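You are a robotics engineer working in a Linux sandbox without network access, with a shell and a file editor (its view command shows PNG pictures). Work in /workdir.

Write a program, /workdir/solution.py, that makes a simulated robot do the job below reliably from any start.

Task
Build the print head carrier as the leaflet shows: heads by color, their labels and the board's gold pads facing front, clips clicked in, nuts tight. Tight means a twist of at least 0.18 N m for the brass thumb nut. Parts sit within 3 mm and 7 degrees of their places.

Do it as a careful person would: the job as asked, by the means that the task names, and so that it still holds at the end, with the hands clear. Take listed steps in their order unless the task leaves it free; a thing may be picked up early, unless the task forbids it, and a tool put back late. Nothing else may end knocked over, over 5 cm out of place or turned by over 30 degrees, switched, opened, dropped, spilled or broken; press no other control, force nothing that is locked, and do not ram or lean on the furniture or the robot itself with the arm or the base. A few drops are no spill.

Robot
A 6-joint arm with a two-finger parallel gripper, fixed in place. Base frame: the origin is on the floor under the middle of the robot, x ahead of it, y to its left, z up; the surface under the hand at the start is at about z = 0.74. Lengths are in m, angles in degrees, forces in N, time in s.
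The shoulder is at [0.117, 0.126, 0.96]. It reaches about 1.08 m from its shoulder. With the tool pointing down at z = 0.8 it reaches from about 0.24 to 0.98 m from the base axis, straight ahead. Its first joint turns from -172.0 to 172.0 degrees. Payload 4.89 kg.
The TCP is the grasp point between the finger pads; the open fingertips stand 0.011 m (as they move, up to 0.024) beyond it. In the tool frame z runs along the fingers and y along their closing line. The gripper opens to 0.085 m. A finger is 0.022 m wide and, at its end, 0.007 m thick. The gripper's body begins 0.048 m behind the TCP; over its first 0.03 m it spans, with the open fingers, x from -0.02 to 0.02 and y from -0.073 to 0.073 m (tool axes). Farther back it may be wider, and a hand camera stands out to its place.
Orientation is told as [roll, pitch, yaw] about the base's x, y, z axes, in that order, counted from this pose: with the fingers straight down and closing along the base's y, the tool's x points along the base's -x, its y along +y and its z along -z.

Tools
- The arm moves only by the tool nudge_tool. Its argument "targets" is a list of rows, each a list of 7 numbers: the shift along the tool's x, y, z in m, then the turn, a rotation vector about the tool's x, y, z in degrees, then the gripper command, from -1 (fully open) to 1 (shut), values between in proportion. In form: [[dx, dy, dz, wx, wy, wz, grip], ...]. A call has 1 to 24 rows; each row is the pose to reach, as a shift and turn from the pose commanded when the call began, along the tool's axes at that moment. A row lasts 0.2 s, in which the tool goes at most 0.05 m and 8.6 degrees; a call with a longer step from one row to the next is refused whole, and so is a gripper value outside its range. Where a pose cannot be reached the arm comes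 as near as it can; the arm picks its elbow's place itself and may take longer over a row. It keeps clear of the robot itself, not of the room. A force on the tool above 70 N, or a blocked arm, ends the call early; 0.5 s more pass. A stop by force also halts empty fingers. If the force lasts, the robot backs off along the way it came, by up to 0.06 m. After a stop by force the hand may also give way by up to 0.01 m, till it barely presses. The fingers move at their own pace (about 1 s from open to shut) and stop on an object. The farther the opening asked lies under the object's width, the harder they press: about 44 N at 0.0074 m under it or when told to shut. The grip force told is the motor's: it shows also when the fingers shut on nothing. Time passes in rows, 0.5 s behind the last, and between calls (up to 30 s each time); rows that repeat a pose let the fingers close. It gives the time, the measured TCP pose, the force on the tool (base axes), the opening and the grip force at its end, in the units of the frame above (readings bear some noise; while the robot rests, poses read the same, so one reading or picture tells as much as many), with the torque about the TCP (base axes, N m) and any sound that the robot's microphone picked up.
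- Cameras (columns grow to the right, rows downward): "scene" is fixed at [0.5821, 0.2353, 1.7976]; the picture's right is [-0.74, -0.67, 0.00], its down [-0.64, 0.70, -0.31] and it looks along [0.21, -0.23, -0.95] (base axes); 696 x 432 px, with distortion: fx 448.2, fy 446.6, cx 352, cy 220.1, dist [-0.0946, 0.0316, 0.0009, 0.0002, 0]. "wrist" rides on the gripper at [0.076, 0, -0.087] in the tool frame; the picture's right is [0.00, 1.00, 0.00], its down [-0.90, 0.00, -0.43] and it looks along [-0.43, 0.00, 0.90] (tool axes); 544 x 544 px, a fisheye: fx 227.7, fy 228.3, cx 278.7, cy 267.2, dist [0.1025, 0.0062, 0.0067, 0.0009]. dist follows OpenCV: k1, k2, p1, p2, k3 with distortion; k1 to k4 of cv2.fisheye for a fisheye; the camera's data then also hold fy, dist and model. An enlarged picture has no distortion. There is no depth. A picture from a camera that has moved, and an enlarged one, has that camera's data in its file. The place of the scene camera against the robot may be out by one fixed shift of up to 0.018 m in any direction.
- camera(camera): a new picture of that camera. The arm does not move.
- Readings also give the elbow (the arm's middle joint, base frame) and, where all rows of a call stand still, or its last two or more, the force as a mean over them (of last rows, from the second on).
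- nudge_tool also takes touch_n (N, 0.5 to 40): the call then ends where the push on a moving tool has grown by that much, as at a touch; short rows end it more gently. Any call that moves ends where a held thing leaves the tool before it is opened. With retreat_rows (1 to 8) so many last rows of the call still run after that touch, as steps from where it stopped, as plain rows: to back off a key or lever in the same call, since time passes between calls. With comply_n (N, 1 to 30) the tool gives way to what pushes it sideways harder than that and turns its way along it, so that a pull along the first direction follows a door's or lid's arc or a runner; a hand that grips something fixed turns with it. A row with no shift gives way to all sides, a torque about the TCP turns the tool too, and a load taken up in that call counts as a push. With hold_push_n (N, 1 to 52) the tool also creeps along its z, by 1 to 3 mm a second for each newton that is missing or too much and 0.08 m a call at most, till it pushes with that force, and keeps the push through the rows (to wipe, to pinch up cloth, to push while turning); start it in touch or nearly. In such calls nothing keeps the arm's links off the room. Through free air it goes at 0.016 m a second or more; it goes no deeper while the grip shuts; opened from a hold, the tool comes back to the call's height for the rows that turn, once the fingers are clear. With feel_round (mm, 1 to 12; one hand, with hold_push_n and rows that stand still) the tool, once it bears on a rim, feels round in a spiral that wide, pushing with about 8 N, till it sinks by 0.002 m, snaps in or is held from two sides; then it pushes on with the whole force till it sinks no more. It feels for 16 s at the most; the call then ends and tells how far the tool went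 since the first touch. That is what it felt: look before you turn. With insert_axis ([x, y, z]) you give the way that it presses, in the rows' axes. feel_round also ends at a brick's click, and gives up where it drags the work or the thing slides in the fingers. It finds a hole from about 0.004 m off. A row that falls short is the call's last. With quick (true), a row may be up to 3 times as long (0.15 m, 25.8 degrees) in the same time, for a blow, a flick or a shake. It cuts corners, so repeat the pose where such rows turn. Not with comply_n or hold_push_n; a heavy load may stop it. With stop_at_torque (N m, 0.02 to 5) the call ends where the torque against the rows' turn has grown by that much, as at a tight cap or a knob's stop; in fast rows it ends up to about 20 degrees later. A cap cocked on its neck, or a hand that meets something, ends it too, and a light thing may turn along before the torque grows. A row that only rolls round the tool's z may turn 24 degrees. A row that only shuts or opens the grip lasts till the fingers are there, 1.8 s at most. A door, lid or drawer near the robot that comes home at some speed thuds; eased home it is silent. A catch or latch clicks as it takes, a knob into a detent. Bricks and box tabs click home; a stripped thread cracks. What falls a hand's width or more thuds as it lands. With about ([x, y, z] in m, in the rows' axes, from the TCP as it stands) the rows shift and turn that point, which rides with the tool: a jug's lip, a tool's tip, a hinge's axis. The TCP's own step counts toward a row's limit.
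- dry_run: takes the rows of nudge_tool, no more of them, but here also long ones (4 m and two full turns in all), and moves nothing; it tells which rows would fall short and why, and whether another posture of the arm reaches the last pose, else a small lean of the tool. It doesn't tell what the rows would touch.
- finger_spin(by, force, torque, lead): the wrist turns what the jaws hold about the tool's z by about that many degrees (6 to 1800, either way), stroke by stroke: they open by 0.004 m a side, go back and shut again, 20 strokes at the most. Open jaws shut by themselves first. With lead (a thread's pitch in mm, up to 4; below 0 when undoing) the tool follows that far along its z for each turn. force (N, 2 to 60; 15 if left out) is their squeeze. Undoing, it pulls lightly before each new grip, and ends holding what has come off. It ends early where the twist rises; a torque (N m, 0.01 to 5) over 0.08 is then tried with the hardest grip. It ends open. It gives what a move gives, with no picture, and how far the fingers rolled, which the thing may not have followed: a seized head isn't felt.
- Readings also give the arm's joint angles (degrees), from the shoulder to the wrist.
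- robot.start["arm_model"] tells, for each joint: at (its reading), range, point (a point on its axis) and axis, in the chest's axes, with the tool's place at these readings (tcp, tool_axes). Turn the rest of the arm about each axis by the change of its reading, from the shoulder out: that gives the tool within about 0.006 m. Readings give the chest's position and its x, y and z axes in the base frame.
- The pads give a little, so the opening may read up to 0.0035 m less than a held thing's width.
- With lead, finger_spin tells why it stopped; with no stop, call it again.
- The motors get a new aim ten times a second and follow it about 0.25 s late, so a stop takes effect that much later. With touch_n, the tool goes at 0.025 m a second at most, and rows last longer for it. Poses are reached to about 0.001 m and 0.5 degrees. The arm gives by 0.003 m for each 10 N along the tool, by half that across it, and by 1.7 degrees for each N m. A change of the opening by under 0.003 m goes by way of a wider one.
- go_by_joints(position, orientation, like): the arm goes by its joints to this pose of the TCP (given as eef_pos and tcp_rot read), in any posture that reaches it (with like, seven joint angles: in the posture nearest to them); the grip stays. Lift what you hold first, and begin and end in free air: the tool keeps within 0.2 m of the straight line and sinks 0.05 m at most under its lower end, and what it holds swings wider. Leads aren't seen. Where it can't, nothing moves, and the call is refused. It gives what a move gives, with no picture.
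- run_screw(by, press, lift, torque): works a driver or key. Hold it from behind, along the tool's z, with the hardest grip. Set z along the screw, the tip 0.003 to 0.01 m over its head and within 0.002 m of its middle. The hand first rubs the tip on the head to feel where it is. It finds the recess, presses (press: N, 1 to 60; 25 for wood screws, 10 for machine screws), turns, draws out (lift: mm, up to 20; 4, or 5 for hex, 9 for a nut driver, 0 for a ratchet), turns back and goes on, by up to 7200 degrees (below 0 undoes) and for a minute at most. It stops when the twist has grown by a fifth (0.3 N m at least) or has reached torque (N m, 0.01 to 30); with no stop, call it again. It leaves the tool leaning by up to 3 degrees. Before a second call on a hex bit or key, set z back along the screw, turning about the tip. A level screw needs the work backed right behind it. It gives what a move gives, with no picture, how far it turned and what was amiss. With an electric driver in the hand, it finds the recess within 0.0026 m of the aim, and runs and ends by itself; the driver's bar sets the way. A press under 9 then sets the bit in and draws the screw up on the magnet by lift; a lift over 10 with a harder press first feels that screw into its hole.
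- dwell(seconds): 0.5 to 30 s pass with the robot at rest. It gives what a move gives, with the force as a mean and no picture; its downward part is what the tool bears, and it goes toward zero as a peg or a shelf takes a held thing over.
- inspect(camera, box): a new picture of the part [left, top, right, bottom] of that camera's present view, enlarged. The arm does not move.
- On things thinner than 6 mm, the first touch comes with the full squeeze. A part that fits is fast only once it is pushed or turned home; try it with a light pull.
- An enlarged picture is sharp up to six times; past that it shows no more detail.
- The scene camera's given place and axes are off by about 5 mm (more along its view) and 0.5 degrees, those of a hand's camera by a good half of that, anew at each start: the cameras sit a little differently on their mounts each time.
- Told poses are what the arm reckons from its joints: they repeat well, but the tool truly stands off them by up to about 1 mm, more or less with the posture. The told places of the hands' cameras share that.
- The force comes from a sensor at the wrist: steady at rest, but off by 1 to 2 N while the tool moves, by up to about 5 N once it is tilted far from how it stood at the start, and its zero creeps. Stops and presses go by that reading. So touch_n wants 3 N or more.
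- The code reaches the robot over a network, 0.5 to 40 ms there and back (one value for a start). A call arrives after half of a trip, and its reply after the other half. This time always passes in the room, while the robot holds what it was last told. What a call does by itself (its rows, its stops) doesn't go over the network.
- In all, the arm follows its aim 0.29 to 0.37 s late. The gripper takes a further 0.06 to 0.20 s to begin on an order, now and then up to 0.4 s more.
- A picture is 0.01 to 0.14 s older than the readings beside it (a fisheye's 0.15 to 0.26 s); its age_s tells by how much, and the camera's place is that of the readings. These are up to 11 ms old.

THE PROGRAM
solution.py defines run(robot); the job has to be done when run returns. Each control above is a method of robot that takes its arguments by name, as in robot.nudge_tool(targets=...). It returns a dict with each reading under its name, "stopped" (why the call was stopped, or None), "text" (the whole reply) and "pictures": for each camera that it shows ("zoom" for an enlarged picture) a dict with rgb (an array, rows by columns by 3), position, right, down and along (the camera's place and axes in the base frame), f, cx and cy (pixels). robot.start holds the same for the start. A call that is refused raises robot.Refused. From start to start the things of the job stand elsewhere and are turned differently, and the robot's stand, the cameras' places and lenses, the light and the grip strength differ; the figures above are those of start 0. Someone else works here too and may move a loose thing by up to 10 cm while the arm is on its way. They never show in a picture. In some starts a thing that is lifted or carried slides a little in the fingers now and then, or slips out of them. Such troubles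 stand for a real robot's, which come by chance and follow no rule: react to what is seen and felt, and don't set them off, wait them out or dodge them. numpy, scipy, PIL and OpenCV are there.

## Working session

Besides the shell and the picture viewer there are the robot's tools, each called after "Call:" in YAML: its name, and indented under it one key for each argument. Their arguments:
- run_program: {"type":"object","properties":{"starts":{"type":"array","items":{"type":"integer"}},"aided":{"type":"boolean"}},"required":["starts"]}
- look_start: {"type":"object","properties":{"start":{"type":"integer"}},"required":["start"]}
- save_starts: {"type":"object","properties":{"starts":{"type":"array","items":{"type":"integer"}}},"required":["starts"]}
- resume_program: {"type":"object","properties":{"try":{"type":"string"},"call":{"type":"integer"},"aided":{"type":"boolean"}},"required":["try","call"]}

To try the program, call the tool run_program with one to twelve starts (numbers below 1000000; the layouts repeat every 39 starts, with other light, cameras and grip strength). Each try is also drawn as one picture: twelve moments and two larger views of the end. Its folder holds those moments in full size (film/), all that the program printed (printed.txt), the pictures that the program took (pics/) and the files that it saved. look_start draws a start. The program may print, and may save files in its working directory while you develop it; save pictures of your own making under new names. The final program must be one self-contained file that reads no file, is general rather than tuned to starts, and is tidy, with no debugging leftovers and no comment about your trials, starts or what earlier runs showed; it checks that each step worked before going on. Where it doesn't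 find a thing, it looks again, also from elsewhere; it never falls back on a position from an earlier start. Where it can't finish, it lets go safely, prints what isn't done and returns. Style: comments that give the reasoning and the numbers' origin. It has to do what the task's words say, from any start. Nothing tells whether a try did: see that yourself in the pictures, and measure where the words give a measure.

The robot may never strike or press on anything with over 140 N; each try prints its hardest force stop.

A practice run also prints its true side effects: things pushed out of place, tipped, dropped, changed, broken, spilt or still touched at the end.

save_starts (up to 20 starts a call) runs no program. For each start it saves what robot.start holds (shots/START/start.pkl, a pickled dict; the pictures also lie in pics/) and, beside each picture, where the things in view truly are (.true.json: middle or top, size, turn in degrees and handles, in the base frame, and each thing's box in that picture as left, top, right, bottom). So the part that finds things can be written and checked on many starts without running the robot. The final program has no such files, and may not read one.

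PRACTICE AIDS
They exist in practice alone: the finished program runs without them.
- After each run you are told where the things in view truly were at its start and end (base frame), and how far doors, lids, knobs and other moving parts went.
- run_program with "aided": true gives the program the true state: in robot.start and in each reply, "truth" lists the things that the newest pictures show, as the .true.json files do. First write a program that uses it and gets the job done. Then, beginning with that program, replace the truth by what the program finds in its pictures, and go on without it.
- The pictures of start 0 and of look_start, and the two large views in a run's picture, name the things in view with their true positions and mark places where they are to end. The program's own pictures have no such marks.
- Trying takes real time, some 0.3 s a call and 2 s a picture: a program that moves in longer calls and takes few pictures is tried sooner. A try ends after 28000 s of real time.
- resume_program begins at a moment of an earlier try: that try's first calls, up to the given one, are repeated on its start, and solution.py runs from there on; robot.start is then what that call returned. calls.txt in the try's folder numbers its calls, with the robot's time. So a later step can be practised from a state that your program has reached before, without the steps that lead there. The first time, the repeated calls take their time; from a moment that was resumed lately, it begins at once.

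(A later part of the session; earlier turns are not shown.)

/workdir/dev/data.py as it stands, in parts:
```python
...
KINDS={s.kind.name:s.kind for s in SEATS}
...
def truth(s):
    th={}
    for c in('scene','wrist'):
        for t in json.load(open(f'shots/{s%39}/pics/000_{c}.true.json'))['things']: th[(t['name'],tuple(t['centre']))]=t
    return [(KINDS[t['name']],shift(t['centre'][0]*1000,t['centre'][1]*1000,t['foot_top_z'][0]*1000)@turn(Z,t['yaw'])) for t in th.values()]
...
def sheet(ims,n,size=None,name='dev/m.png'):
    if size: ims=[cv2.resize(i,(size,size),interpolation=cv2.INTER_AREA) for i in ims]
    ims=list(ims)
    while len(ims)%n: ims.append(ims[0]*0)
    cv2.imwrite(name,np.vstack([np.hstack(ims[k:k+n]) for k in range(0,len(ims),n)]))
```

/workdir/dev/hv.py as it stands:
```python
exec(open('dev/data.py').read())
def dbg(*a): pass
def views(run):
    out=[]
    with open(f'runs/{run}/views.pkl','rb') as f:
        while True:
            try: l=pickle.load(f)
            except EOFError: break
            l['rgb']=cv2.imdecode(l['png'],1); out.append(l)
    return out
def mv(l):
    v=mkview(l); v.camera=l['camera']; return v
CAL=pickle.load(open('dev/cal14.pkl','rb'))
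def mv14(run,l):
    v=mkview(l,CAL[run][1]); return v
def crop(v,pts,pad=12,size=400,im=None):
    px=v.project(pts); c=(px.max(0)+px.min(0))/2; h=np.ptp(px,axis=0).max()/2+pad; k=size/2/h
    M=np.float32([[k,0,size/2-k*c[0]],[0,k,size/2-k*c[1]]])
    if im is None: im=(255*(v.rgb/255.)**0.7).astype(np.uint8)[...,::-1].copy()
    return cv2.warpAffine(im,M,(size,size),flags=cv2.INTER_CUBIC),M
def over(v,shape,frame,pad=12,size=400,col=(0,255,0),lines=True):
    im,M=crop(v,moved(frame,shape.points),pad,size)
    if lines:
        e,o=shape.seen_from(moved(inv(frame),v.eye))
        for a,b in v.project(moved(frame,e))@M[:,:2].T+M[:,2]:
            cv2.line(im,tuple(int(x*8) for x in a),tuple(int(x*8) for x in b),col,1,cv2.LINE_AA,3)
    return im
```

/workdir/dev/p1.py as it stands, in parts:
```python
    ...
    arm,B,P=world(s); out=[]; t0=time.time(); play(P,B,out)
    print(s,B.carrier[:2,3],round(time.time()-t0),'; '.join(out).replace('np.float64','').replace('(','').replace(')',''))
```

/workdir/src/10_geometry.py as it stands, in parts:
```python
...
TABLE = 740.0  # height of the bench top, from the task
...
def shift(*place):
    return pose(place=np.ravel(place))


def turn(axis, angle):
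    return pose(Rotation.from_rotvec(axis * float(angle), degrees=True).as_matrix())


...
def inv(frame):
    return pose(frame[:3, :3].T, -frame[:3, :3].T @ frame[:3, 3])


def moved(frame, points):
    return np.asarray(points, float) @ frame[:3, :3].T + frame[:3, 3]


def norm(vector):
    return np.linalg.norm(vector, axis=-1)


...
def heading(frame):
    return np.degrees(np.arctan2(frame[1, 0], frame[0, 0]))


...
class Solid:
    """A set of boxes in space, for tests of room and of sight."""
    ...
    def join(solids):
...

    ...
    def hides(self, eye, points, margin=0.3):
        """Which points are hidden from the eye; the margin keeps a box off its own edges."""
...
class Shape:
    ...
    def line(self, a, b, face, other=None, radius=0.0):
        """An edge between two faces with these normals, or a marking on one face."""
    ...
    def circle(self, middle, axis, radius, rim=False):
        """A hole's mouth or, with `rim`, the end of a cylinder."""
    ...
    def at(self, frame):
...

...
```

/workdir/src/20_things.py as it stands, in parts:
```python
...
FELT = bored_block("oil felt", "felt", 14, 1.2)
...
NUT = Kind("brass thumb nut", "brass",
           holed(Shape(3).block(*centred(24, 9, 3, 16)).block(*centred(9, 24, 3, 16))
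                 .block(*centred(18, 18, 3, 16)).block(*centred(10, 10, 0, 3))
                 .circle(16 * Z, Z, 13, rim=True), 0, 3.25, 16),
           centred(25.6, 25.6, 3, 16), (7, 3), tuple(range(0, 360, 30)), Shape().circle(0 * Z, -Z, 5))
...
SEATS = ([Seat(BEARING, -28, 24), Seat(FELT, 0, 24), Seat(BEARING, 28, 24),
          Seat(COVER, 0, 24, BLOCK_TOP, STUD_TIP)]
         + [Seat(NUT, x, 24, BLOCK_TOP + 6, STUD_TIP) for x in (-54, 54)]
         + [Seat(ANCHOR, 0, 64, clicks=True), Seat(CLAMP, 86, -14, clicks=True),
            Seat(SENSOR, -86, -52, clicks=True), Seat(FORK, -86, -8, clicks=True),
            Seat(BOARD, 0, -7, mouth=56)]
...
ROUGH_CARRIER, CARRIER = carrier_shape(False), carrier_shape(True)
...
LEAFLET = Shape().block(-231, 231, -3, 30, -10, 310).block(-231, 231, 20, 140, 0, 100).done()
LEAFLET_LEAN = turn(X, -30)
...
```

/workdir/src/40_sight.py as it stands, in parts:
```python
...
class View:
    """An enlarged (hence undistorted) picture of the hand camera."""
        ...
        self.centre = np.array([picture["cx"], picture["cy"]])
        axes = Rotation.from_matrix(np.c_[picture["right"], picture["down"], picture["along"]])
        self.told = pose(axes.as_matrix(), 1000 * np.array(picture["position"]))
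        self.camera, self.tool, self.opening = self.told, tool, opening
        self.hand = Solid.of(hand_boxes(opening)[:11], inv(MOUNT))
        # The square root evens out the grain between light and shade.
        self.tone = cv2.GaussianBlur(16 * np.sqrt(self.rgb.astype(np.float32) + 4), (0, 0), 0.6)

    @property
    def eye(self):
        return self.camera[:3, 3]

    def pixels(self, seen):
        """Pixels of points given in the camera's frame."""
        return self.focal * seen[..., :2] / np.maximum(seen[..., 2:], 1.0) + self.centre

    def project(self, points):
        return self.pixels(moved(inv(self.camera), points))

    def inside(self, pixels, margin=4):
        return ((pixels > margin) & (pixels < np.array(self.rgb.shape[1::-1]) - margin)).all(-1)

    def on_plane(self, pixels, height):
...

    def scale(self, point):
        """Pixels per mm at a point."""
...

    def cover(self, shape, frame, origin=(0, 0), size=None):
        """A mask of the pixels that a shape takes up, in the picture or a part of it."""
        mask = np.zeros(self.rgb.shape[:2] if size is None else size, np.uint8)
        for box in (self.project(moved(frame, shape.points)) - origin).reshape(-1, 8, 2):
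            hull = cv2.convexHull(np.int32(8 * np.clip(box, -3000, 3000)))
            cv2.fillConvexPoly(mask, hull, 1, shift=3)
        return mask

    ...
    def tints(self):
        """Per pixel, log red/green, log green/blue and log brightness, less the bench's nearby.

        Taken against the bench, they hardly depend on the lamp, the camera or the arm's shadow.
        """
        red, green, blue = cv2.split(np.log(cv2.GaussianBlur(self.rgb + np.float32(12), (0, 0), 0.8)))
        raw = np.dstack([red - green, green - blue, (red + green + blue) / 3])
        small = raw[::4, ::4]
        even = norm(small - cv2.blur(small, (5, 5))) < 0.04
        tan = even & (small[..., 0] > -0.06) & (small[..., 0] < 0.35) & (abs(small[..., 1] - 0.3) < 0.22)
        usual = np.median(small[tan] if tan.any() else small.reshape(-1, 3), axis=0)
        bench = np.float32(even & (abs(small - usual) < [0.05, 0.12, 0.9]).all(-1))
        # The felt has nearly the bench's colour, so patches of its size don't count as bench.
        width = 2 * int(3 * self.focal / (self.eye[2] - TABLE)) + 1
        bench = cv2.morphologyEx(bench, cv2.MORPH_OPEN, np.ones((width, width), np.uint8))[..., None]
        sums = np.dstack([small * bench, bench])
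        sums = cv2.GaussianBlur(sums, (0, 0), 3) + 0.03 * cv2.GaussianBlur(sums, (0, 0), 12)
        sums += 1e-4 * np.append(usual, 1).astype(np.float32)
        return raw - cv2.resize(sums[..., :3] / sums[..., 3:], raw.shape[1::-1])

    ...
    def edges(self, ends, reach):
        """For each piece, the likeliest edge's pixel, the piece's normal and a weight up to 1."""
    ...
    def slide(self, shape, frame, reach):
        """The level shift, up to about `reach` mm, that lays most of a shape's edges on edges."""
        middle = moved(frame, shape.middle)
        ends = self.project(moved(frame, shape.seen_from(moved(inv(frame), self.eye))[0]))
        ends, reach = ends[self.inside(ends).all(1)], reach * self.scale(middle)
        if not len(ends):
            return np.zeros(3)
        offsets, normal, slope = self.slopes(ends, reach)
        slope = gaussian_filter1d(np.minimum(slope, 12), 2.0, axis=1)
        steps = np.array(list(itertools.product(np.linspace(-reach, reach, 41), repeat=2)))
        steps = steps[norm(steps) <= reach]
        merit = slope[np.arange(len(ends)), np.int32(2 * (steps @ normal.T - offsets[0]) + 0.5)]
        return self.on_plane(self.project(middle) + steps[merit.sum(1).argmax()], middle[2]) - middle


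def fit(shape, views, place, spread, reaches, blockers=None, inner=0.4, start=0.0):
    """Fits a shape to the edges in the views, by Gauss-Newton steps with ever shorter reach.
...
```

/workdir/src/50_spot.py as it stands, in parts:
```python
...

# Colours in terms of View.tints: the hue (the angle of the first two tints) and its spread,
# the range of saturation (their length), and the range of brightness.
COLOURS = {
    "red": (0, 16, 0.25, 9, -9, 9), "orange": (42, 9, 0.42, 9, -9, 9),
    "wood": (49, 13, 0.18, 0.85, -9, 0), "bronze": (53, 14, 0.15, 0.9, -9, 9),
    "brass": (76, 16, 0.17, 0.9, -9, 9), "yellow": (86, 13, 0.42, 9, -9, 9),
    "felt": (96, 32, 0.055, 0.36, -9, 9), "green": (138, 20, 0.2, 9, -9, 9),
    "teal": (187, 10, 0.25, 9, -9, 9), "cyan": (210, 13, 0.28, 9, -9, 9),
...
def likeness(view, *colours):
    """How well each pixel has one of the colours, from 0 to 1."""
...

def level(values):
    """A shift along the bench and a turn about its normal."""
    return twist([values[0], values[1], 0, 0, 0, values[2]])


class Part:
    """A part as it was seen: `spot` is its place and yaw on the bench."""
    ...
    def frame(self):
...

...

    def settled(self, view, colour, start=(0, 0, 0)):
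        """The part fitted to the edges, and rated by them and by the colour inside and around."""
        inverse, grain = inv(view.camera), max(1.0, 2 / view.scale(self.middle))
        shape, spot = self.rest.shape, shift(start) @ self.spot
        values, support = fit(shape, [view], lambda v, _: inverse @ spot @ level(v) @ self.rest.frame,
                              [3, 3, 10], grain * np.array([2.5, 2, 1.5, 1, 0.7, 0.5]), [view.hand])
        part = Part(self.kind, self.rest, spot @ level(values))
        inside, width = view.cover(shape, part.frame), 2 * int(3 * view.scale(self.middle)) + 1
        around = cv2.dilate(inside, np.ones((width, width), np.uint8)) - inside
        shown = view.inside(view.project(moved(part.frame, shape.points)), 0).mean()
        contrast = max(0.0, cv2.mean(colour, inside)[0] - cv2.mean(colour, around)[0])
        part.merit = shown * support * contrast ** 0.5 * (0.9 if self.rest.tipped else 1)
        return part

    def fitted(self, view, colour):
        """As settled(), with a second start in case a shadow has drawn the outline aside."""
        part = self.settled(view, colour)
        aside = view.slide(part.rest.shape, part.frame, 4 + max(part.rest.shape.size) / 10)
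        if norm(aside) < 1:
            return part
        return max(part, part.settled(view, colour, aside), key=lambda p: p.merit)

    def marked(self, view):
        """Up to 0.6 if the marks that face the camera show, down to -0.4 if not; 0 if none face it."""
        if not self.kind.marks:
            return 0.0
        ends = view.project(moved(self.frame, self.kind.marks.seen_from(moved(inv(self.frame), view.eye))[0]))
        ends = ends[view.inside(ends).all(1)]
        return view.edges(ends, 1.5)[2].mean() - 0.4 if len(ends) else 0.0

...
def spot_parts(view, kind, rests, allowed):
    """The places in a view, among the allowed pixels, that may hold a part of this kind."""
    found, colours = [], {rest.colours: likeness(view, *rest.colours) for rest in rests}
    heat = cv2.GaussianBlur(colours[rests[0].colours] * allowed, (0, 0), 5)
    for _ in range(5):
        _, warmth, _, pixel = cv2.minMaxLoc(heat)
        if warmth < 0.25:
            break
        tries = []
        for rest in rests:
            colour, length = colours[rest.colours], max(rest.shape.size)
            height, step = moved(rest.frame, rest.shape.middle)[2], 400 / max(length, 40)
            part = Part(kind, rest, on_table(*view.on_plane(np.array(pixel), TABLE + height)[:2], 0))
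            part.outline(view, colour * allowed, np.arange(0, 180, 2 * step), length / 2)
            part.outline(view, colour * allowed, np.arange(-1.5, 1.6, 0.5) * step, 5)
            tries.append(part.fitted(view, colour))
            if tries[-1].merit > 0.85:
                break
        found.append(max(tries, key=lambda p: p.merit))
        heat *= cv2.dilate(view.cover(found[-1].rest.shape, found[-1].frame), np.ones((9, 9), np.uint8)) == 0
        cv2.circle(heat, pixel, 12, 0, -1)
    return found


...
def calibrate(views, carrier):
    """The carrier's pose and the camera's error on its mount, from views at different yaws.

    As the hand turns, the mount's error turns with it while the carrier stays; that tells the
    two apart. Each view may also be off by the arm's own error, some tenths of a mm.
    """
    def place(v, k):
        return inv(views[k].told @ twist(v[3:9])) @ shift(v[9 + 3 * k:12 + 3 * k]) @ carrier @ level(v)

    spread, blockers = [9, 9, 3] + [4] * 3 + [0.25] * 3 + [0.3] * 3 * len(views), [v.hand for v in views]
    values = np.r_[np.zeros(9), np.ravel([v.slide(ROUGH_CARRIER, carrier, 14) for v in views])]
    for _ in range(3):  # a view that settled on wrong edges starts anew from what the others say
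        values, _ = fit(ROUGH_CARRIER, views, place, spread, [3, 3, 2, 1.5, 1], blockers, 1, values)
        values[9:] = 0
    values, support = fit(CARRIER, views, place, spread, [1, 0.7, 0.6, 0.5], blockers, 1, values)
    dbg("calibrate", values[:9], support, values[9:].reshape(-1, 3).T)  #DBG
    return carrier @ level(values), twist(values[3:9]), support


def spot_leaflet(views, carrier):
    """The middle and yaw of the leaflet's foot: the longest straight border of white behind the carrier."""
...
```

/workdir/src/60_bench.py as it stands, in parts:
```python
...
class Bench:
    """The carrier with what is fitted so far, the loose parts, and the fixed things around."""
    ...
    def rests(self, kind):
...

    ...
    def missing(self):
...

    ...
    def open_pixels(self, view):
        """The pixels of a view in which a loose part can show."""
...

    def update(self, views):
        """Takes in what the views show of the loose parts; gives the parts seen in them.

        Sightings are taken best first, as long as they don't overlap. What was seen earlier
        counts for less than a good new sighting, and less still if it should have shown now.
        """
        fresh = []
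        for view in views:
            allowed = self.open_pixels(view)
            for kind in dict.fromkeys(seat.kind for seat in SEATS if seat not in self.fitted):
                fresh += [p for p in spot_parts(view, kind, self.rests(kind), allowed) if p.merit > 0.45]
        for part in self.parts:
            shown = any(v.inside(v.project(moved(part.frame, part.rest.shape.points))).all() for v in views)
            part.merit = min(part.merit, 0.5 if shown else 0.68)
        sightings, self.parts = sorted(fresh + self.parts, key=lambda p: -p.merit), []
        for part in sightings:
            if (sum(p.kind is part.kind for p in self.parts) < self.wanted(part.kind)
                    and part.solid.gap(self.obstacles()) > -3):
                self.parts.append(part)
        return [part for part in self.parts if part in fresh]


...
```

```bash
cd /workdir && sed -i 's/"felt": (96, 32, 0.055, 0.36, -9, 9)/"felt": (102, 34, 0.042, 0.36, -9, 9)/' src/50_spot.py && cat > dev/b8.py <<'EOF'
# first survey of each run: what is missing / wrong, and the merits
exec(open('dev/hv.py').read())
def carrier_run(run,L):
    return CAL[run][0] if run in CAL else next(l['carrier'] for l in L if 'carrier' in l)
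if __name__=='__main__':
  for r in sorted(sum((glob.glob('runs/'+a) for a in sys.argv[1:]),[])):
    run=r[5:]; s=int(run.split('start')[1]); T=truth(s); L=views(run); B=Bench(carrier_run(run,L)); V=[]
    for l in L:
        if l['tag']=='survey': V.append(mv14(run,l) if run in CAL else mv(l))
        elif V: break
    t0=time.time(); lf=spot_leaflet(V,B.carrier)
    if lf is not None: B.fixtures.append((LEAFLET,lf@LEAFLET_LEAN))
    B.update(V); out=[]
    for p in B.parts:
        e=min([norm(F[:2,3]-p.frame[:2,3]) for k,F in T if k is p.kind],default=-1)
        if e>5 or p.merit<.62 or p.kind is FELT: out.append(f'{p.kind.name} e{e:.0f} m{p.merit:.2f}')
    print(run,'NO LEAFLET' if lf is None else '','missing',[k.name for k in B.missing()],out,round(time.time()-t0),flush=True)
EOF
(python3 dev/b8.py '014_*' > /tmp/a.txt &  python3 dev/b8.py '021_*' > /tmp/b.txt; wait); cat /tmp/a.txt /tmp/b.txt
```

```text
014_start0  missing [] ['oil felt e0 m0.83'] 18
014_start1  missing [] ['oil felt e2 m0.62', 'rod bearing e1 m0.57'] 19
014_start10  missing [] ['bearing cover e1 m0.60', 'oil felt e2 m0.54'] 18
014_start11  missing [] ['oil felt e2 m0.81'] 18
014_start12  missing [] ['oil felt e1 m0.76'] 13
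014_start2  missing ['black print head'] ['oil felt e1 m0.78'] 15
014_start3  missing [] ['oil felt e0 m0.75'] 21
014_start4  missing [] ['oil felt e1 m0.84', 'rod bearing e1 m0.59', 'rod bearing e2 m0.55'] 23
014_start6  missing [] ['oil felt e1 m0.59'] 21
014_start9  missing [] ['oil felt e1 m0.70'] 22
021_start10  missing [] ['bearing cover e1 m0.62', 'oil felt e1 m0.56'] 17
021_start13  missing [] ['oil felt e1 m0.72'] 19
021_start14  missing [] ['oil felt e1 m0.74'] 17
021_start15  missing [] ['oil felt e1 m0.77', 'latch bar e1 m0.56'] 18
021_start16  missing ['belt anchor'] ['oil felt e1 m0.74', 'latch bar e3 m0.50'] 17
021_start17  missing [] ['oil felt e1 m0.77'] 13
021_start18  missing [] ['oil felt e1 m0.82'] 19
021_start19  missing ['oil felt'] ['rod bearing e1 m0.54'] 22
021_start4  missing [] ['oil felt e2 m0.86', 'rod bearing e1 m0.60', 'rod bearing e1 m0.47'] 18
021_start8  missing [] ['oil felt e1 m0.72'] 23
```

```bash
cd /workdir && cat > dev/b9.py <<'EOF'
# why is a kind missing in a survey?  args: run kind ...
exec(open('dev/hv.py').read())
ims=[]
for run,name in zip(sys.argv[1::2],sys.argv[2::2]):
    k=KINDS[name]; s=int(run.split('start')[1]); L=views(run); B=Bench(CAL[run][0] if run in CAL else next(l['carrier'] for l in L if 'carrier' in l))
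    for F in [f for kk,f in truth(s) if kk is k]:
      for i,l in enumerate(L[:15]):
        if l['tag']!='survey': continue
        v=mv14(run,l) if run in CAL else mv(l)
        if not v.inside(v.project(moved(F,k.shape.middle)),-10): continue
        c=[p for p in spot_parts(v,k,k.rests[:1],B.open_pixels(v))]
        near=[p for p in c if norm(p.frame[:2,3]-F[:2,3])<25]
        t=Part(k,k.rests[0],F@inv(k.rests[0].frame)).settled(v,likeness(v,*k.rests[0].colours))
        print(run,i,name,len(c),[(round(p.merit,2),(p.frame[:2,3]-F[:2,3]).round(1),round(heading(p.frame)-heading(F))) for p in near],'from truth',round(t.merit,2))
        ims.append(over(v,k.shape,(near[0] if near else t).frame,25,266,lines=False)); ims.append(over(v,k.shape,(near[0] if near else t).frame,25,266))
        ims.append(crop(v,moved((near[0] if near else t).frame,k.shape.points),25,266,np.dstack([np.uint8(255*likeness(v,*k.rests[0].colours))]*3))[0])
sheet(ims[:24],6)
EOF
python3 dev/b9.py 021_start19 "oil felt" 021_start16 "belt anchor" 014_start2 "black print head" 021_start4 "rod bearing" | sed 's/np.float64//g; s/array//g'
```

```text
021_start19 7 oil felt 4 [((0.25), ([-0.6,  1. ]), 50)] from truth 0.6
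021_start19 8 oil felt 5 [((0.43), ([-0.9,  0.9]), 1)] from truth 0.43
021_start19 12 oil felt 5 [((0.25), ([-2.2, -3.4]), 83)] from truth 0.04
021_start16 6 belt anchor 1 [((0.29), ([-1.2, -0. ]), 180)] from truth 0.35
014_start2 7 black print head 5 [] from truth 0.85
014_start2 13 black print head 5 [((0.1), ([ 1. , -6.9]), 181)] from truth 0.0
021_start4 9 rod bearing 5 [((0.47), ([-1.1, -0.1]), -86)] from truth 0.71
021_start4 8 rod bearing 3 [((0.57), ([-2.2,  1. ]), -93)] from truth 0.68
021_start4 9 rod bearing 5 [((0.58), ([-1.1,  2. ]), -89)] from truth 0.66
021_start4 11 rod bearing 5 [((0.6), ([-1. ,  0.7]), 0)] from truth 0.6
```

View /workdir/dev/m.png

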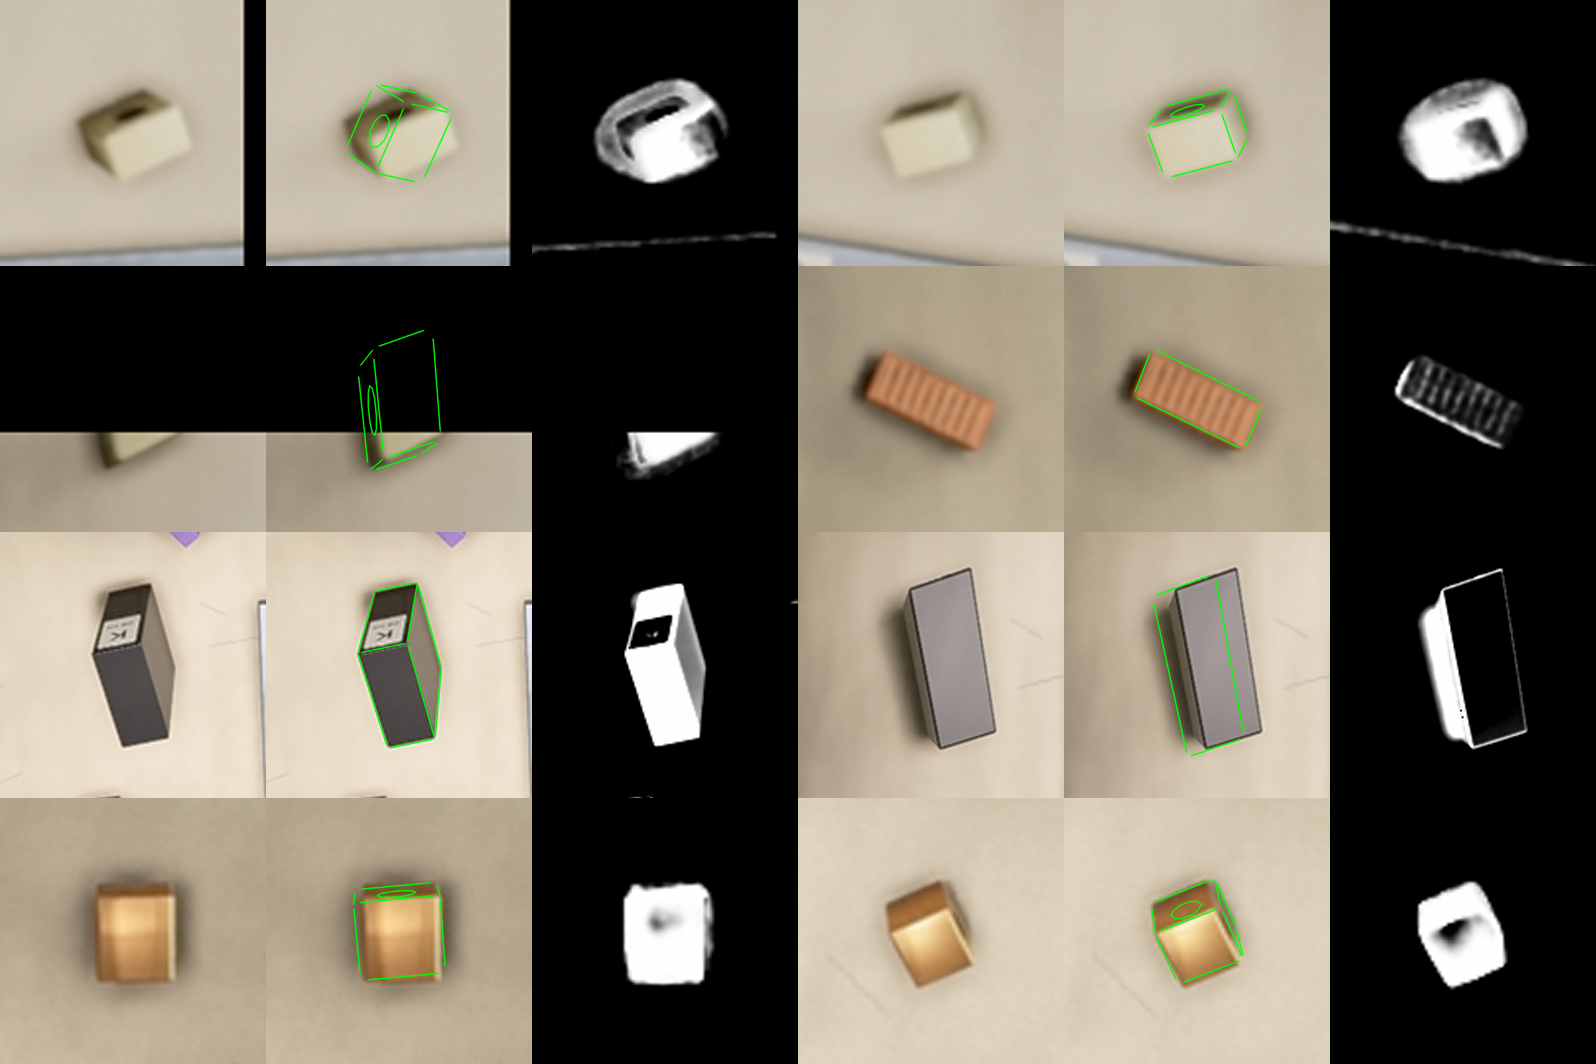

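```bash
cd /workdir && cat > dev/k1.py <<'EOF'
# cache: for every survey/look view and every part still at its start place, tints inside and around
exec(open('dev/hv.py').read())
out=[]
for r in sorted(sum((glob.glob('runs/'+a) for a in sys.argv[2:]),[])):
    run=r[5:]; s=int(run.split('start')[1]); T=truth(s); L=views(run); gone=set()
    C=CAL[run][0] if run in CAL else next(l['carrier'] for l in L if 'carrier' in l)
    for i,l in enumerate(L):
        if l['tag']=='A': gone.add(l['kind'])
        if not l['tag'].startswith(('survey','look')): continue
        v=mv14(run,l) if run in CAL else mv(l)
        for k,F in T:
            if k.name in gone or not v.inside(v.project(moved(F,k.shape.points)),2).all(): continue
            others=Solid.join([kk.rests[0].shape.at(FF) for kk,FF in T if FF is not F]+[CARRIER.at(C)])
            pts=moved(F,k.shape.points)
            if others.hides(v.eye,pts).any() or v.hand.hides(np.zeros(3),moved(inv(v.camera),pts)).any(): continue
            p=Part(k,k.rests[0],F@inv(k.rests[0].frame)); inverse=inv(v.camera); g=max(1,2/v.scale(p.middle))
            val,sup=fit(p.rest.shape,[v],lambda x,_: inverse@p.spot@level(x)@p.rest.frame,[1,1,2],g*np.array([1.5,1,.7,.5]),[v.hand])
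            if sup<.55: continue
            fr=p.spot@level(val)@p.rest.frame; m=v.cover(p.rest.shape,fr); w=2*int(3*v.scale(p.middle))+1
            ar=cv2.dilate(m,np.ones((w,w),np.uint8))-m; m=cv2.erode(m,np.ones((3,3),np.uint8))
            pick=lambda a: a[np.linspace(0,len(a)-1,300).astype(int)].astype(np.float16)
            out.append(dict(run=run,i=i,tag=l['tag'][0],kind=k.name,frame=fr,sup=sup,inside=pick(v.tints[m>0]),around=pick(v.tints[ar>0])))
pickle.dump(out,open(sys.argv[1],'wb')); print(len(out))
EOF
(python3 dev/k1.py dev/k14.pkl '014_*' & python3 dev/k1.py dev/k21.pkl '021_*'; wait)
cat > dev/k2.py <<'EOF'
exec(open('dev/hv.py').read())
D=sum((pickle.load(open(f,'rb')) for f in glob.glob('dev/k[0-9][0-9].pkl')),[])
class V: pass
def lk(t,k): v=V(); v.tints=np.float32(t)[None]; return likeness(v,*k.rests[0].colours).mean()
for k in KINDS.values():
    d=[x for x in D if x['kind']==k.name]; m=np.array([np.median(np.float32(x['inside']),0) for x in d])
    mid=COLOURS[k.colour][0]; hue=(np.degrees(np.arctan2(m[:,1],m[:,0]))-mid+180)%360-180+mid; sat=np.hypot(m[:,0],m[:,1])
    a=np.array([lk(x['inside'],k) for x in d]); b=np.array([lk(x['around'],k) for x in d]); q=[0,3,50,97,100]
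    print(f'{k.name:19s}{len(d):4d} hue',np.percentile(hue,q).round(),'sat',np.percentile(sat,q),'light',np.percentile(m[:,2],q),'in',np.percentile(a,q[:3]),'contrast',np.percentile(a-b,q[:3]))
EOF
python3 dev/k2.py
```

```text
658
929
rod bearing         100 hue [48. 50. 52. 58. 60.] sat [0.37 0.38 0.48 0.54 0.55] light [-0.84 -0.78 -0.52 -0.12 -0.08] in [0.63 0.76 0.9 ] contrast [0.61 0.69 0.87]
oil felt             73 hue [ 80.  85.  99. 112. 113.] sat [0.06 0.06 0.11 0.19 0.22] light [-0.37 -0.29  0.04  0.17  0.22] in [0.62 0.66 0.84] contrast [0.3  0.4  0.69]
bearing cover        63 hue [237. 237. 242. 247. 248.] sat [0.1  0.11 0.16 0.18 0.19] light [0.12 0.13 0.22 0.31 0.32] in [0.81 0.86 0.97] contrast [0.79 0.85 0.96]
brass thumb nut     180 hue [ 72.  74.  80. 103. 122.] sat [0.09 0.21 0.4  0.48 0.5 ] light [-0.47 -0.37 -0.08  0.36  0.55] in [0.02 0.26 0.97] contrast [0.02 0.18 0.79]
belt anchor          78 hue [31. 37. 44. 51. 54.] sat [0.43 0.56 0.69 0.79 0.8 ] light [-1.32 -0.97 -0.59 -0.39 -0.23] in [0.18 0.56 0.9 ] contrast [0.16 0.56 0.9 ]
cable clamp         128 hue [182. 182. 189. 193. 194.] sat [0.53 0.58 0.83 0.96 1.01] light [-1.08 -0.92 -0.66 -0.34 -0.13] in [0.64 0.76 0.96] contrast [0.64 0.76 0.95]
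line sensor         141 hue [-14.  -9.   2.   7.   9.] sat [0.52 0.58 0.74 0.88 0.93] light [-1.53 -1.48 -1.14 -0.79 -0.51] in [0.59 0.67 0.82] contrast [0.45 0.57 0.82]
encoder fork        135 hue [280. 282. 287. 290. 291.] sat [0.59 0.59 0.75 0.89 0.94] light [-1.12 -1.07 -0.67 -0.25 -0.23] in [0.85 0.86 0.97] contrast [0.65 0.86 0.96]
contact board        98 hue [44. 47. 64. 77. 86.] sat [0.25 0.3  0.49 0.58 0.59] light [-1.39 -1.28 -1.08 -0.71 -0.65] in [0.59 0.7  0.76] contrast [0.59 0.68 0.75]
black print head    106 hue [-123. -112.  -91.   45.   56.] sat [0.02 0.03 0.1  0.19 0.23] light [-2.04 -1.82 -1.35 -0.55 -0.37] in [0.19 0.28 0.88] contrast [-0.09  0.02  0.78]
cyan print head     116 hue [201. 202. 206. 218. 219.] sat [0.63 0.67 0.97 1.51 1.54] light [-1.34 -1.16 -0.51 -0.14  0.04] in [0.58 0.61 0.83] contrast [0.58 0.6  0.82]
magenta print head  147 hue [319. 319. 324. 332. 336.] sat [0.6  0.72 1.2  1.64 1.74] light [-1.29 -1.02 -0.41 -0.08 -0.03] in [0.76 0.79 0.89] contrast [0.64 0.74 0.88]
yellow print head   142 hue [80. 84. 87. 89. 93.] sat [0.35 0.57 1.04 1.3  1.35] light [-0.8  -0.67 -0.23  0.05  0.12] in [0.31 0.78 0.92] contrast [0.25 0.77 0.9 ]
latch bar            80 hue [-119. -117. -109.  -97.  -92.] sat [0.12 0.14 0.19 0.25 0.26] light [-1.61 -1.6  -1.37 -0.9  -0.88] in [0.82 0.84 0.99] contrast [0.63 0.73 0.95]
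```

```bash
cd /workdir && cat > dev/k3.py <<'EOF'
exec(open('dev/hv.py').read())
D=sum((pickle.load(open(f,'rb')) for f in glob.glob('dev/k[0-9][0-9].pkl')),[])
ims=[]
for name in sys.argv[1:]:
    d=[x for x in D if x['kind'] in name.split('+')]
    A,Bb=(np.float32(np.concatenate([x[w] for x in d])) for w in ('inside','around'))
    def f(t): return np.degrees(np.arctan2(t[:,1],t[:,0]))%360,np.hypot(t[:,0],t[:,1]),t[:,2]
    for (i,j,ri,rj) in ((1,2,(0,.8),(-2.2,.8)),(0,1,(0,360),(0,.8))):
        h=[np.histogram2d(f(t)[j],f(t)[i],100,[rj,ri])[0][::-1] for t in (A,Bb)]
        im=np.uint8(np.clip(np.dstack([h[0]*0,np.log1p(h[0])*60,np.log1p(h[1])*60]),0,255)); im=cv2.resize(im,(400,400),interpolation=cv2.INTER_NEAREST)
        for v in np.arange(0,.8,.1) if i==1 else range(0,360,60): x=int(400*v/ri[1]); cv2.line(im,(x,392),(x,400),(255,255,255))
        for v in np.arange(-2,.8,.5) if j==2 else np.arange(0,.8,.1): y=int(400-400*(v-rj[0])/(rj[1]-rj[0])); cv2.line(im,(0,y),(8 if abs(v)>1e-6 else 400,y),(255,255,255))
        cv2.putText(im,name[:16]+(' sat/light' if i==1 else ' hue/sat'),(90,14),0,.5,(255,255,255)); ims.append(im)
sheet(ims,4)
EOF
python3 dev/k3.py "oil felt" "brass thumb nut" "black print head+latch bar" "bearing cover"
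```

```text
(no output)
```

View /workdir/dev/m.png

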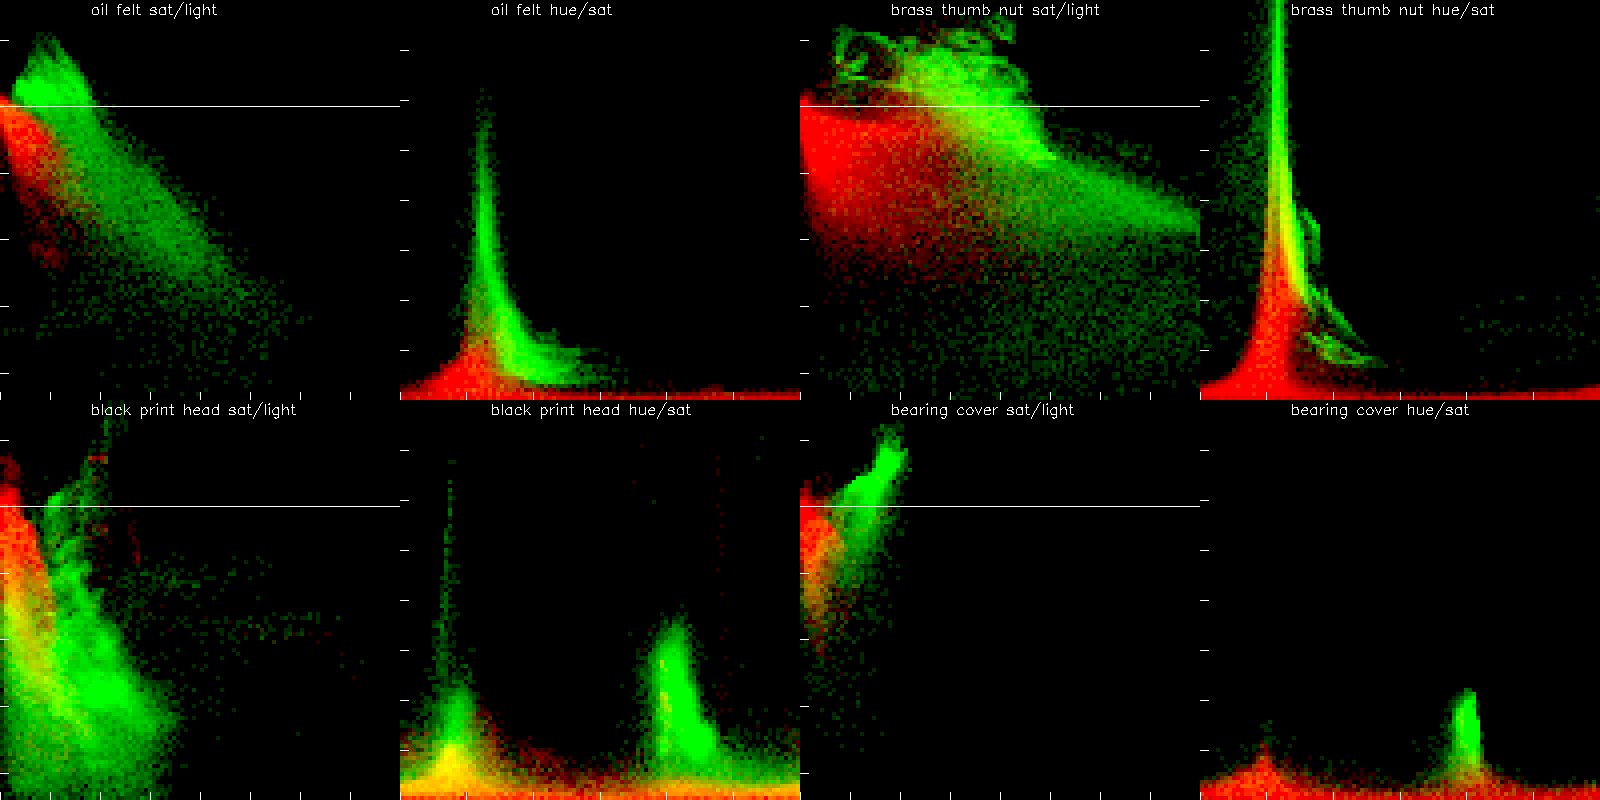

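```bash
cd /workdir && python3 - <<'EOF'
p='src/50_spot.py'; s=open(p).read()
a=s.index('# Colours in terms'); b=s.index('def level(')
s=s[:a]+'''# Colours in terms of View.tints: the hue (the angle of the first two tints) and its spread, the
# range of saturation (their length), and the range of brightness. They were read off pictures
# under many lamps. Black and brass have a second row for where they mirror the lamp.
COLOURS = [
    ("red", -2, 18, 0.25, 9, -9, 9), ("orange", 42, 14, 0.33, 9, -9, 9),
    ("wood", 49, 14, 0.13, 0.9, -9, 0), ("bronze", 53, 14, 0.13, 0.9, -9, 9),
    ("brass", 76, 18, 0.15, 1.1, -9, 9), ("brass", 110, 35, 0.05, 0.45, 0.15, 9),
    ("yellow", 86, 14, 0.3, 9, -9, 9), ("felt", 102, 36, 0.04, 0.6, -9, 9),
    ("green", 138, 22, 0.2, 9, -9, 9), ("teal", 187, 12, 0.25, 9, -9, 9),
    ("cyan", 211, 16, 0.28, 9, -9, 9), ("white", 240, 28, 0.055, 0.33, -0.6, 9),
    ("purple", 286, 16, 0.28, 9, -9, 9), ("magenta", 326, 17, 0.35, 9, -9, 9),
    ("black", 0, 999, 0.001, 0.4, -9, -0.8), ("black", 250, 28, 0.07, 0.4, -9, 0)]


def likeness(view, *colours):
    """How well each pixel has one of the colours, from 0 to 1."""
    a, b, light = cv2.split(view.tints)
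    saturation, hue = cv2.cartToPolar(a, b, angleInDegrees=True)
    maps = []
    for _, middle, spread, least, most, darkest, brightest in (c for c in COLOURS if c[0] in colours):
        off = (hue - middle + 180) % 360 - 180
        # Light from the bench tints shadows tan: in the dark, such hues need more saturation.
        excess = saturation - least + (0.2 * np.minimum(light, 0) if 30 < middle < 120 else 0)
        within = np.minimum.reduce([2 * excess / least, 3 * (1 - saturation / most),
                                    2 * (light - darkest), 2 * (brightest - light)])
        maps.append(np.exp(-0.5 * (off / spread) ** 4) * np.clip(within + 0.5, 0, 1))
    return np.max(maps, axis=0)


'''+s[b:]
a=s.index('    def fitted('); b=s.index('    def marked(')
s=s[:a]+'''    def fitted(self, view, colour):
        """As settled(), with a second start in case shadow or glare has misled the colour."""
        part, length = self.settled(view, colour), max(self.rest.shape.size)
        # A small part's outline says little of its yaw.
        yaws = range(0, 180, 15) if length < 40 and part.merit < 0.75 and self.kind is not NUT else (0,)
        slides = [view.slide(part.rest.shape, part.spot @ turn(Z, yaw) @ part.rest.frame, 4 + length / 10)
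                  for yaw in yaws]
        (aside, _), yaw = max(zip(slides, yaws), key=lambda slide: slide[0][1])
        if norm(aside) < 1 and not yaw:
            return part
        other = Part(self.kind, self.rest, shift(aside) @ part.spot @ turn(Z, yaw))
        return max(part, other.settled(view, colour), key=lambda p: p.merit)

'''+s[b:]
s=s.replace("def settled(self, view, colour, start=(0, 0, 0)):","def settled(self, view, colour):")
s=s.replace("shape, spot = self.rest.shape, shift(start) @ self.spot","shape, spot = self.rest.shape, self.spot")
s=s.replace('''    heat = cv2.GaussianBlur(colours[rests[0].colours] * allowed, (0, 0), 5)
''','''    blur = np.median(kind.shape.size) / 4.5 * view.table_scale  # so that smaller specks don't stand out
    heat = cv2.GaussianBlur(colours[rests[0].colours] * allowed, (0, 0), blur)
''')
s=s.replace("cv2.circle(heat, pixel, 12, 0, -1)","cv2.circle(heat, pixel, int(2 * blur), 0, -1)")
s=s.replace("[v.slide(ROUGH_CARRIER, carrier, 14) for v in views]","[v.slide(ROUGH_CARRIER, carrier, 14)[0] for v in views]")
open(p,'w').write(s)
p='src/40_sight.py'; s=open(p).read()
s=s.replace('''        """The level shift, up to about `reach` mm, that lays most of a shape's edges on edges."""''','''        """The level shift, up to about `reach` mm, that lays a shape best on edges, and how well."""''')
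s=s.replace("            return np.zeros(3)\n","            return np.zeros(3), 0.0\n")
s=s.replace('''        merit = slope[np.arange(len(ends)), np.int32(2 * (steps @ normal.T - offsets[0]) + 0.5)]
        return self.on_plane(self.project(middle) + steps[merit.sum(1).argmax()], middle[2]) - middle
''','''        merit = slope[np.arange(len(ends)), np.int32(2 * (steps @ normal.T - offsets[0]) + 0.5)].mean(1)
        return self.on_plane(self.project(middle) + steps[merit.argmax()], middle[2]) - middle, merit.max()
''')
s=s.replace("width = 2 * int(3 * self.focal / (self.eye[2] - TABLE)) + 1","width = 2 * int(3 * self.table_scale) + 1")
s=s.replace('''    def cover(self, shape''','''    @property
    def table_scale(self):
        """Pixels per mm on the bench, as far as the camera's height tells."""
        return 0.9 * self.focal / (self.eye[2] - TABLE)

    def cover(self, shape''')
open(p,'w').write(s)
p='src/60_bench.py'; s=open(p).read()
s=s.replace('''        fresh = []
        for view in views:
            allowed = self.open_pixels(view)
            for kind in dict.fromkeys(seat.kind for seat in SEATS if seat not in self.fitted):
                fresh += [p for p in spot_parts(view, kind, self.rests(kind), allowed) if p.merit > 0.45]
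''','''        fresh, kinds = [], dict.fromkeys(seat.kind for seat in SEATS if seat not in self.fitted)
        for view in views:
            allowed = self.open_pixels(view)
            # Kinds of a vague colour come last, when what is plainly something else is ruled out.
            for kind in sorted(kinds, key=lambda k: (k is FELT) + (k.colour in ("felt", "black", "bronze"))):
                for part in spot_parts(view, kind, self.rests(kind), allowed):
                    fresh += [part] * (part.merit > 0.35)
                    if part.merit > 0.75:
                        allowed = allowed & (view.cover(part.rest.shape, part.frame) == 0)
''')
open(p,'w').write(s)
EOF
sed -i 's/mid=COLOURS\[k.colour\]\[0\]/mid=next(c[1] for c in COLOURS if c[0]==k.colour)/' dev/k2.py; python3 dev/k2.py | sed 's/hue.*in \[/in [/'; (python3 dev/b8.py '014_*' > /tmp/a.txt &  python3 dev/b8.py '021_*' > /tmp/b.txt; wait); cat /tmp/a.txt /tmp/b.txt
```

```text
rod bearing         100 in [0.59 0.74 0.89] contrast [0.59 0.73 0.88]
oil felt             73 in [0.72 0.74 0.87] contrast [0.69 0.72 0.85]
bearing cover        63 in [0.81 0.86 0.97] contrast [0.79 0.85 0.96]
brass thumb nut     180 in [0.41 0.78 0.97] contrast [0.32 0.54 0.85]
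belt anchor          78 in [0.64 0.8  0.93] contrast [0.63 0.74 0.93]
cable clamp         128 in [0.71 0.79 0.96] contrast [0.71 0.79 0.96]
line sensor         141 in [0.65 0.7  0.82] contrast [0.47 0.61 0.82]
encoder fork        135 in [0.85 0.86 0.97] contrast [0.66 0.86 0.96]
contact board        98 in [0.52 0.62 0.75] contrast [0.52 0.61 0.75]
black print head    106 in [0.71 0.77 0.91] contrast [0.64 0.64 0.82]
cyan print head     116 in [0.63 0.66 0.86] contrast [0.63 0.65 0.85]
magenta print head  147 in [0.75 0.78 0.92] contrast [0.75 0.78 0.9 ]
yellow print head   142 in [0.65 0.79 0.92] contrast [0.63 0.78 0.91]
latch bar            80 in [0.95 0.96 0.99] contrast [0.77 0.81 0.98]Traceback (most recent call last):
  File "/workdir/dev/b8.py", line 13, in <module>
    B.update(V); out=[]
    ~~~~~~~~^^^
  File "/workdir/src/60_bench.py", line 55, in update
    fresh += [part] * (part.merit > 0.35)
             ~~~~~~~^~~~~~~~~~~~~~~~~~~~~
TypeError: can't multiply sequence by non-int of type 'numpy.bool'
Traceback (most recent call last):
  File "/workdir/dev/b8.py", line 13, in <module>
    B.update(V); out=[]
    ~~~~~~~~^^^
  File "/workdir/src/60_bench.py", line 55, in update
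    fresh += [part] * (part.merit > 0.35)
             ~~~~~~~^~~~~~~~~~~~~~~~~~~~~
TypeError: can't multiply sequence by non-int of type 'numpy.bool'
```

```bash
cd /workdir && python3 - <<'EOF'
p='src/60_bench.py'; s=open(p).read()
s=s.replace('''                    fresh += [part] * (part.merit > 0.35)
''','''                    if part.merit > 0.35:
                        fresh.append(part)
''')
open(p,'w').write(s)
EOF
(python3 dev/b8.py '014_*' > /tmp/a.txt &  python3 dev/b8.py '021_*' > /tmp/b.txt; wait); cat /tmp/a.txt /tmp/b.txt
```

```text
014_start0  missing [] ['oil felt e1 m0.90'] 20
014_start1  missing [] ['oil felt e2 m0.81'] 21
014_start10  missing [] ['bearing cover e1 m0.60', 'oil felt e2 m0.60'] 17
014_start11  missing [] ['oil felt e2 m0.89'] 19
014_start12  missing [] ['oil felt e1 m0.79'] 16
014_start2  missing [] ['oil felt e1 m0.82'] 22
014_start3  missing [] ['oil felt e0 m0.81'] 22
014_start4  missing [] ['oil felt e1 m0.92'] 22
014_start6  missing [] ['latch bar e1 m0.61', 'oil felt e1 m0.60'] 25
014_start9  missing [] ['oil felt e1 m0.72'] 25
021_start10  missing [] ['oil felt e1 m0.65', 'bearing cover e1 m0.62'] 22
021_start13  missing [] ['oil felt e1 m0.90'] 25
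021_start14  missing [] ['oil felt e1 m0.81'] 20
021_start15  missing [] ['oil felt e1 m0.81', 'latch bar e1 m0.59'] 15
021_start16  missing [] ['oil felt e1 m0.77', 'latch bar e3 m0.49'] 14
021_start17  missing [] ['oil felt e2 m0.80'] 19
021_start18  missing [] ['oil felt e1 m0.96'] 21
021_start19  missing [] ['oil felt e1 m0.82', 'rod bearing e1 m0.56'] 26
021_start4  missing [] ['oil felt e2 m0.91'] 22
021_start8  missing [] ['oil felt e1 m0.85'] 21
```

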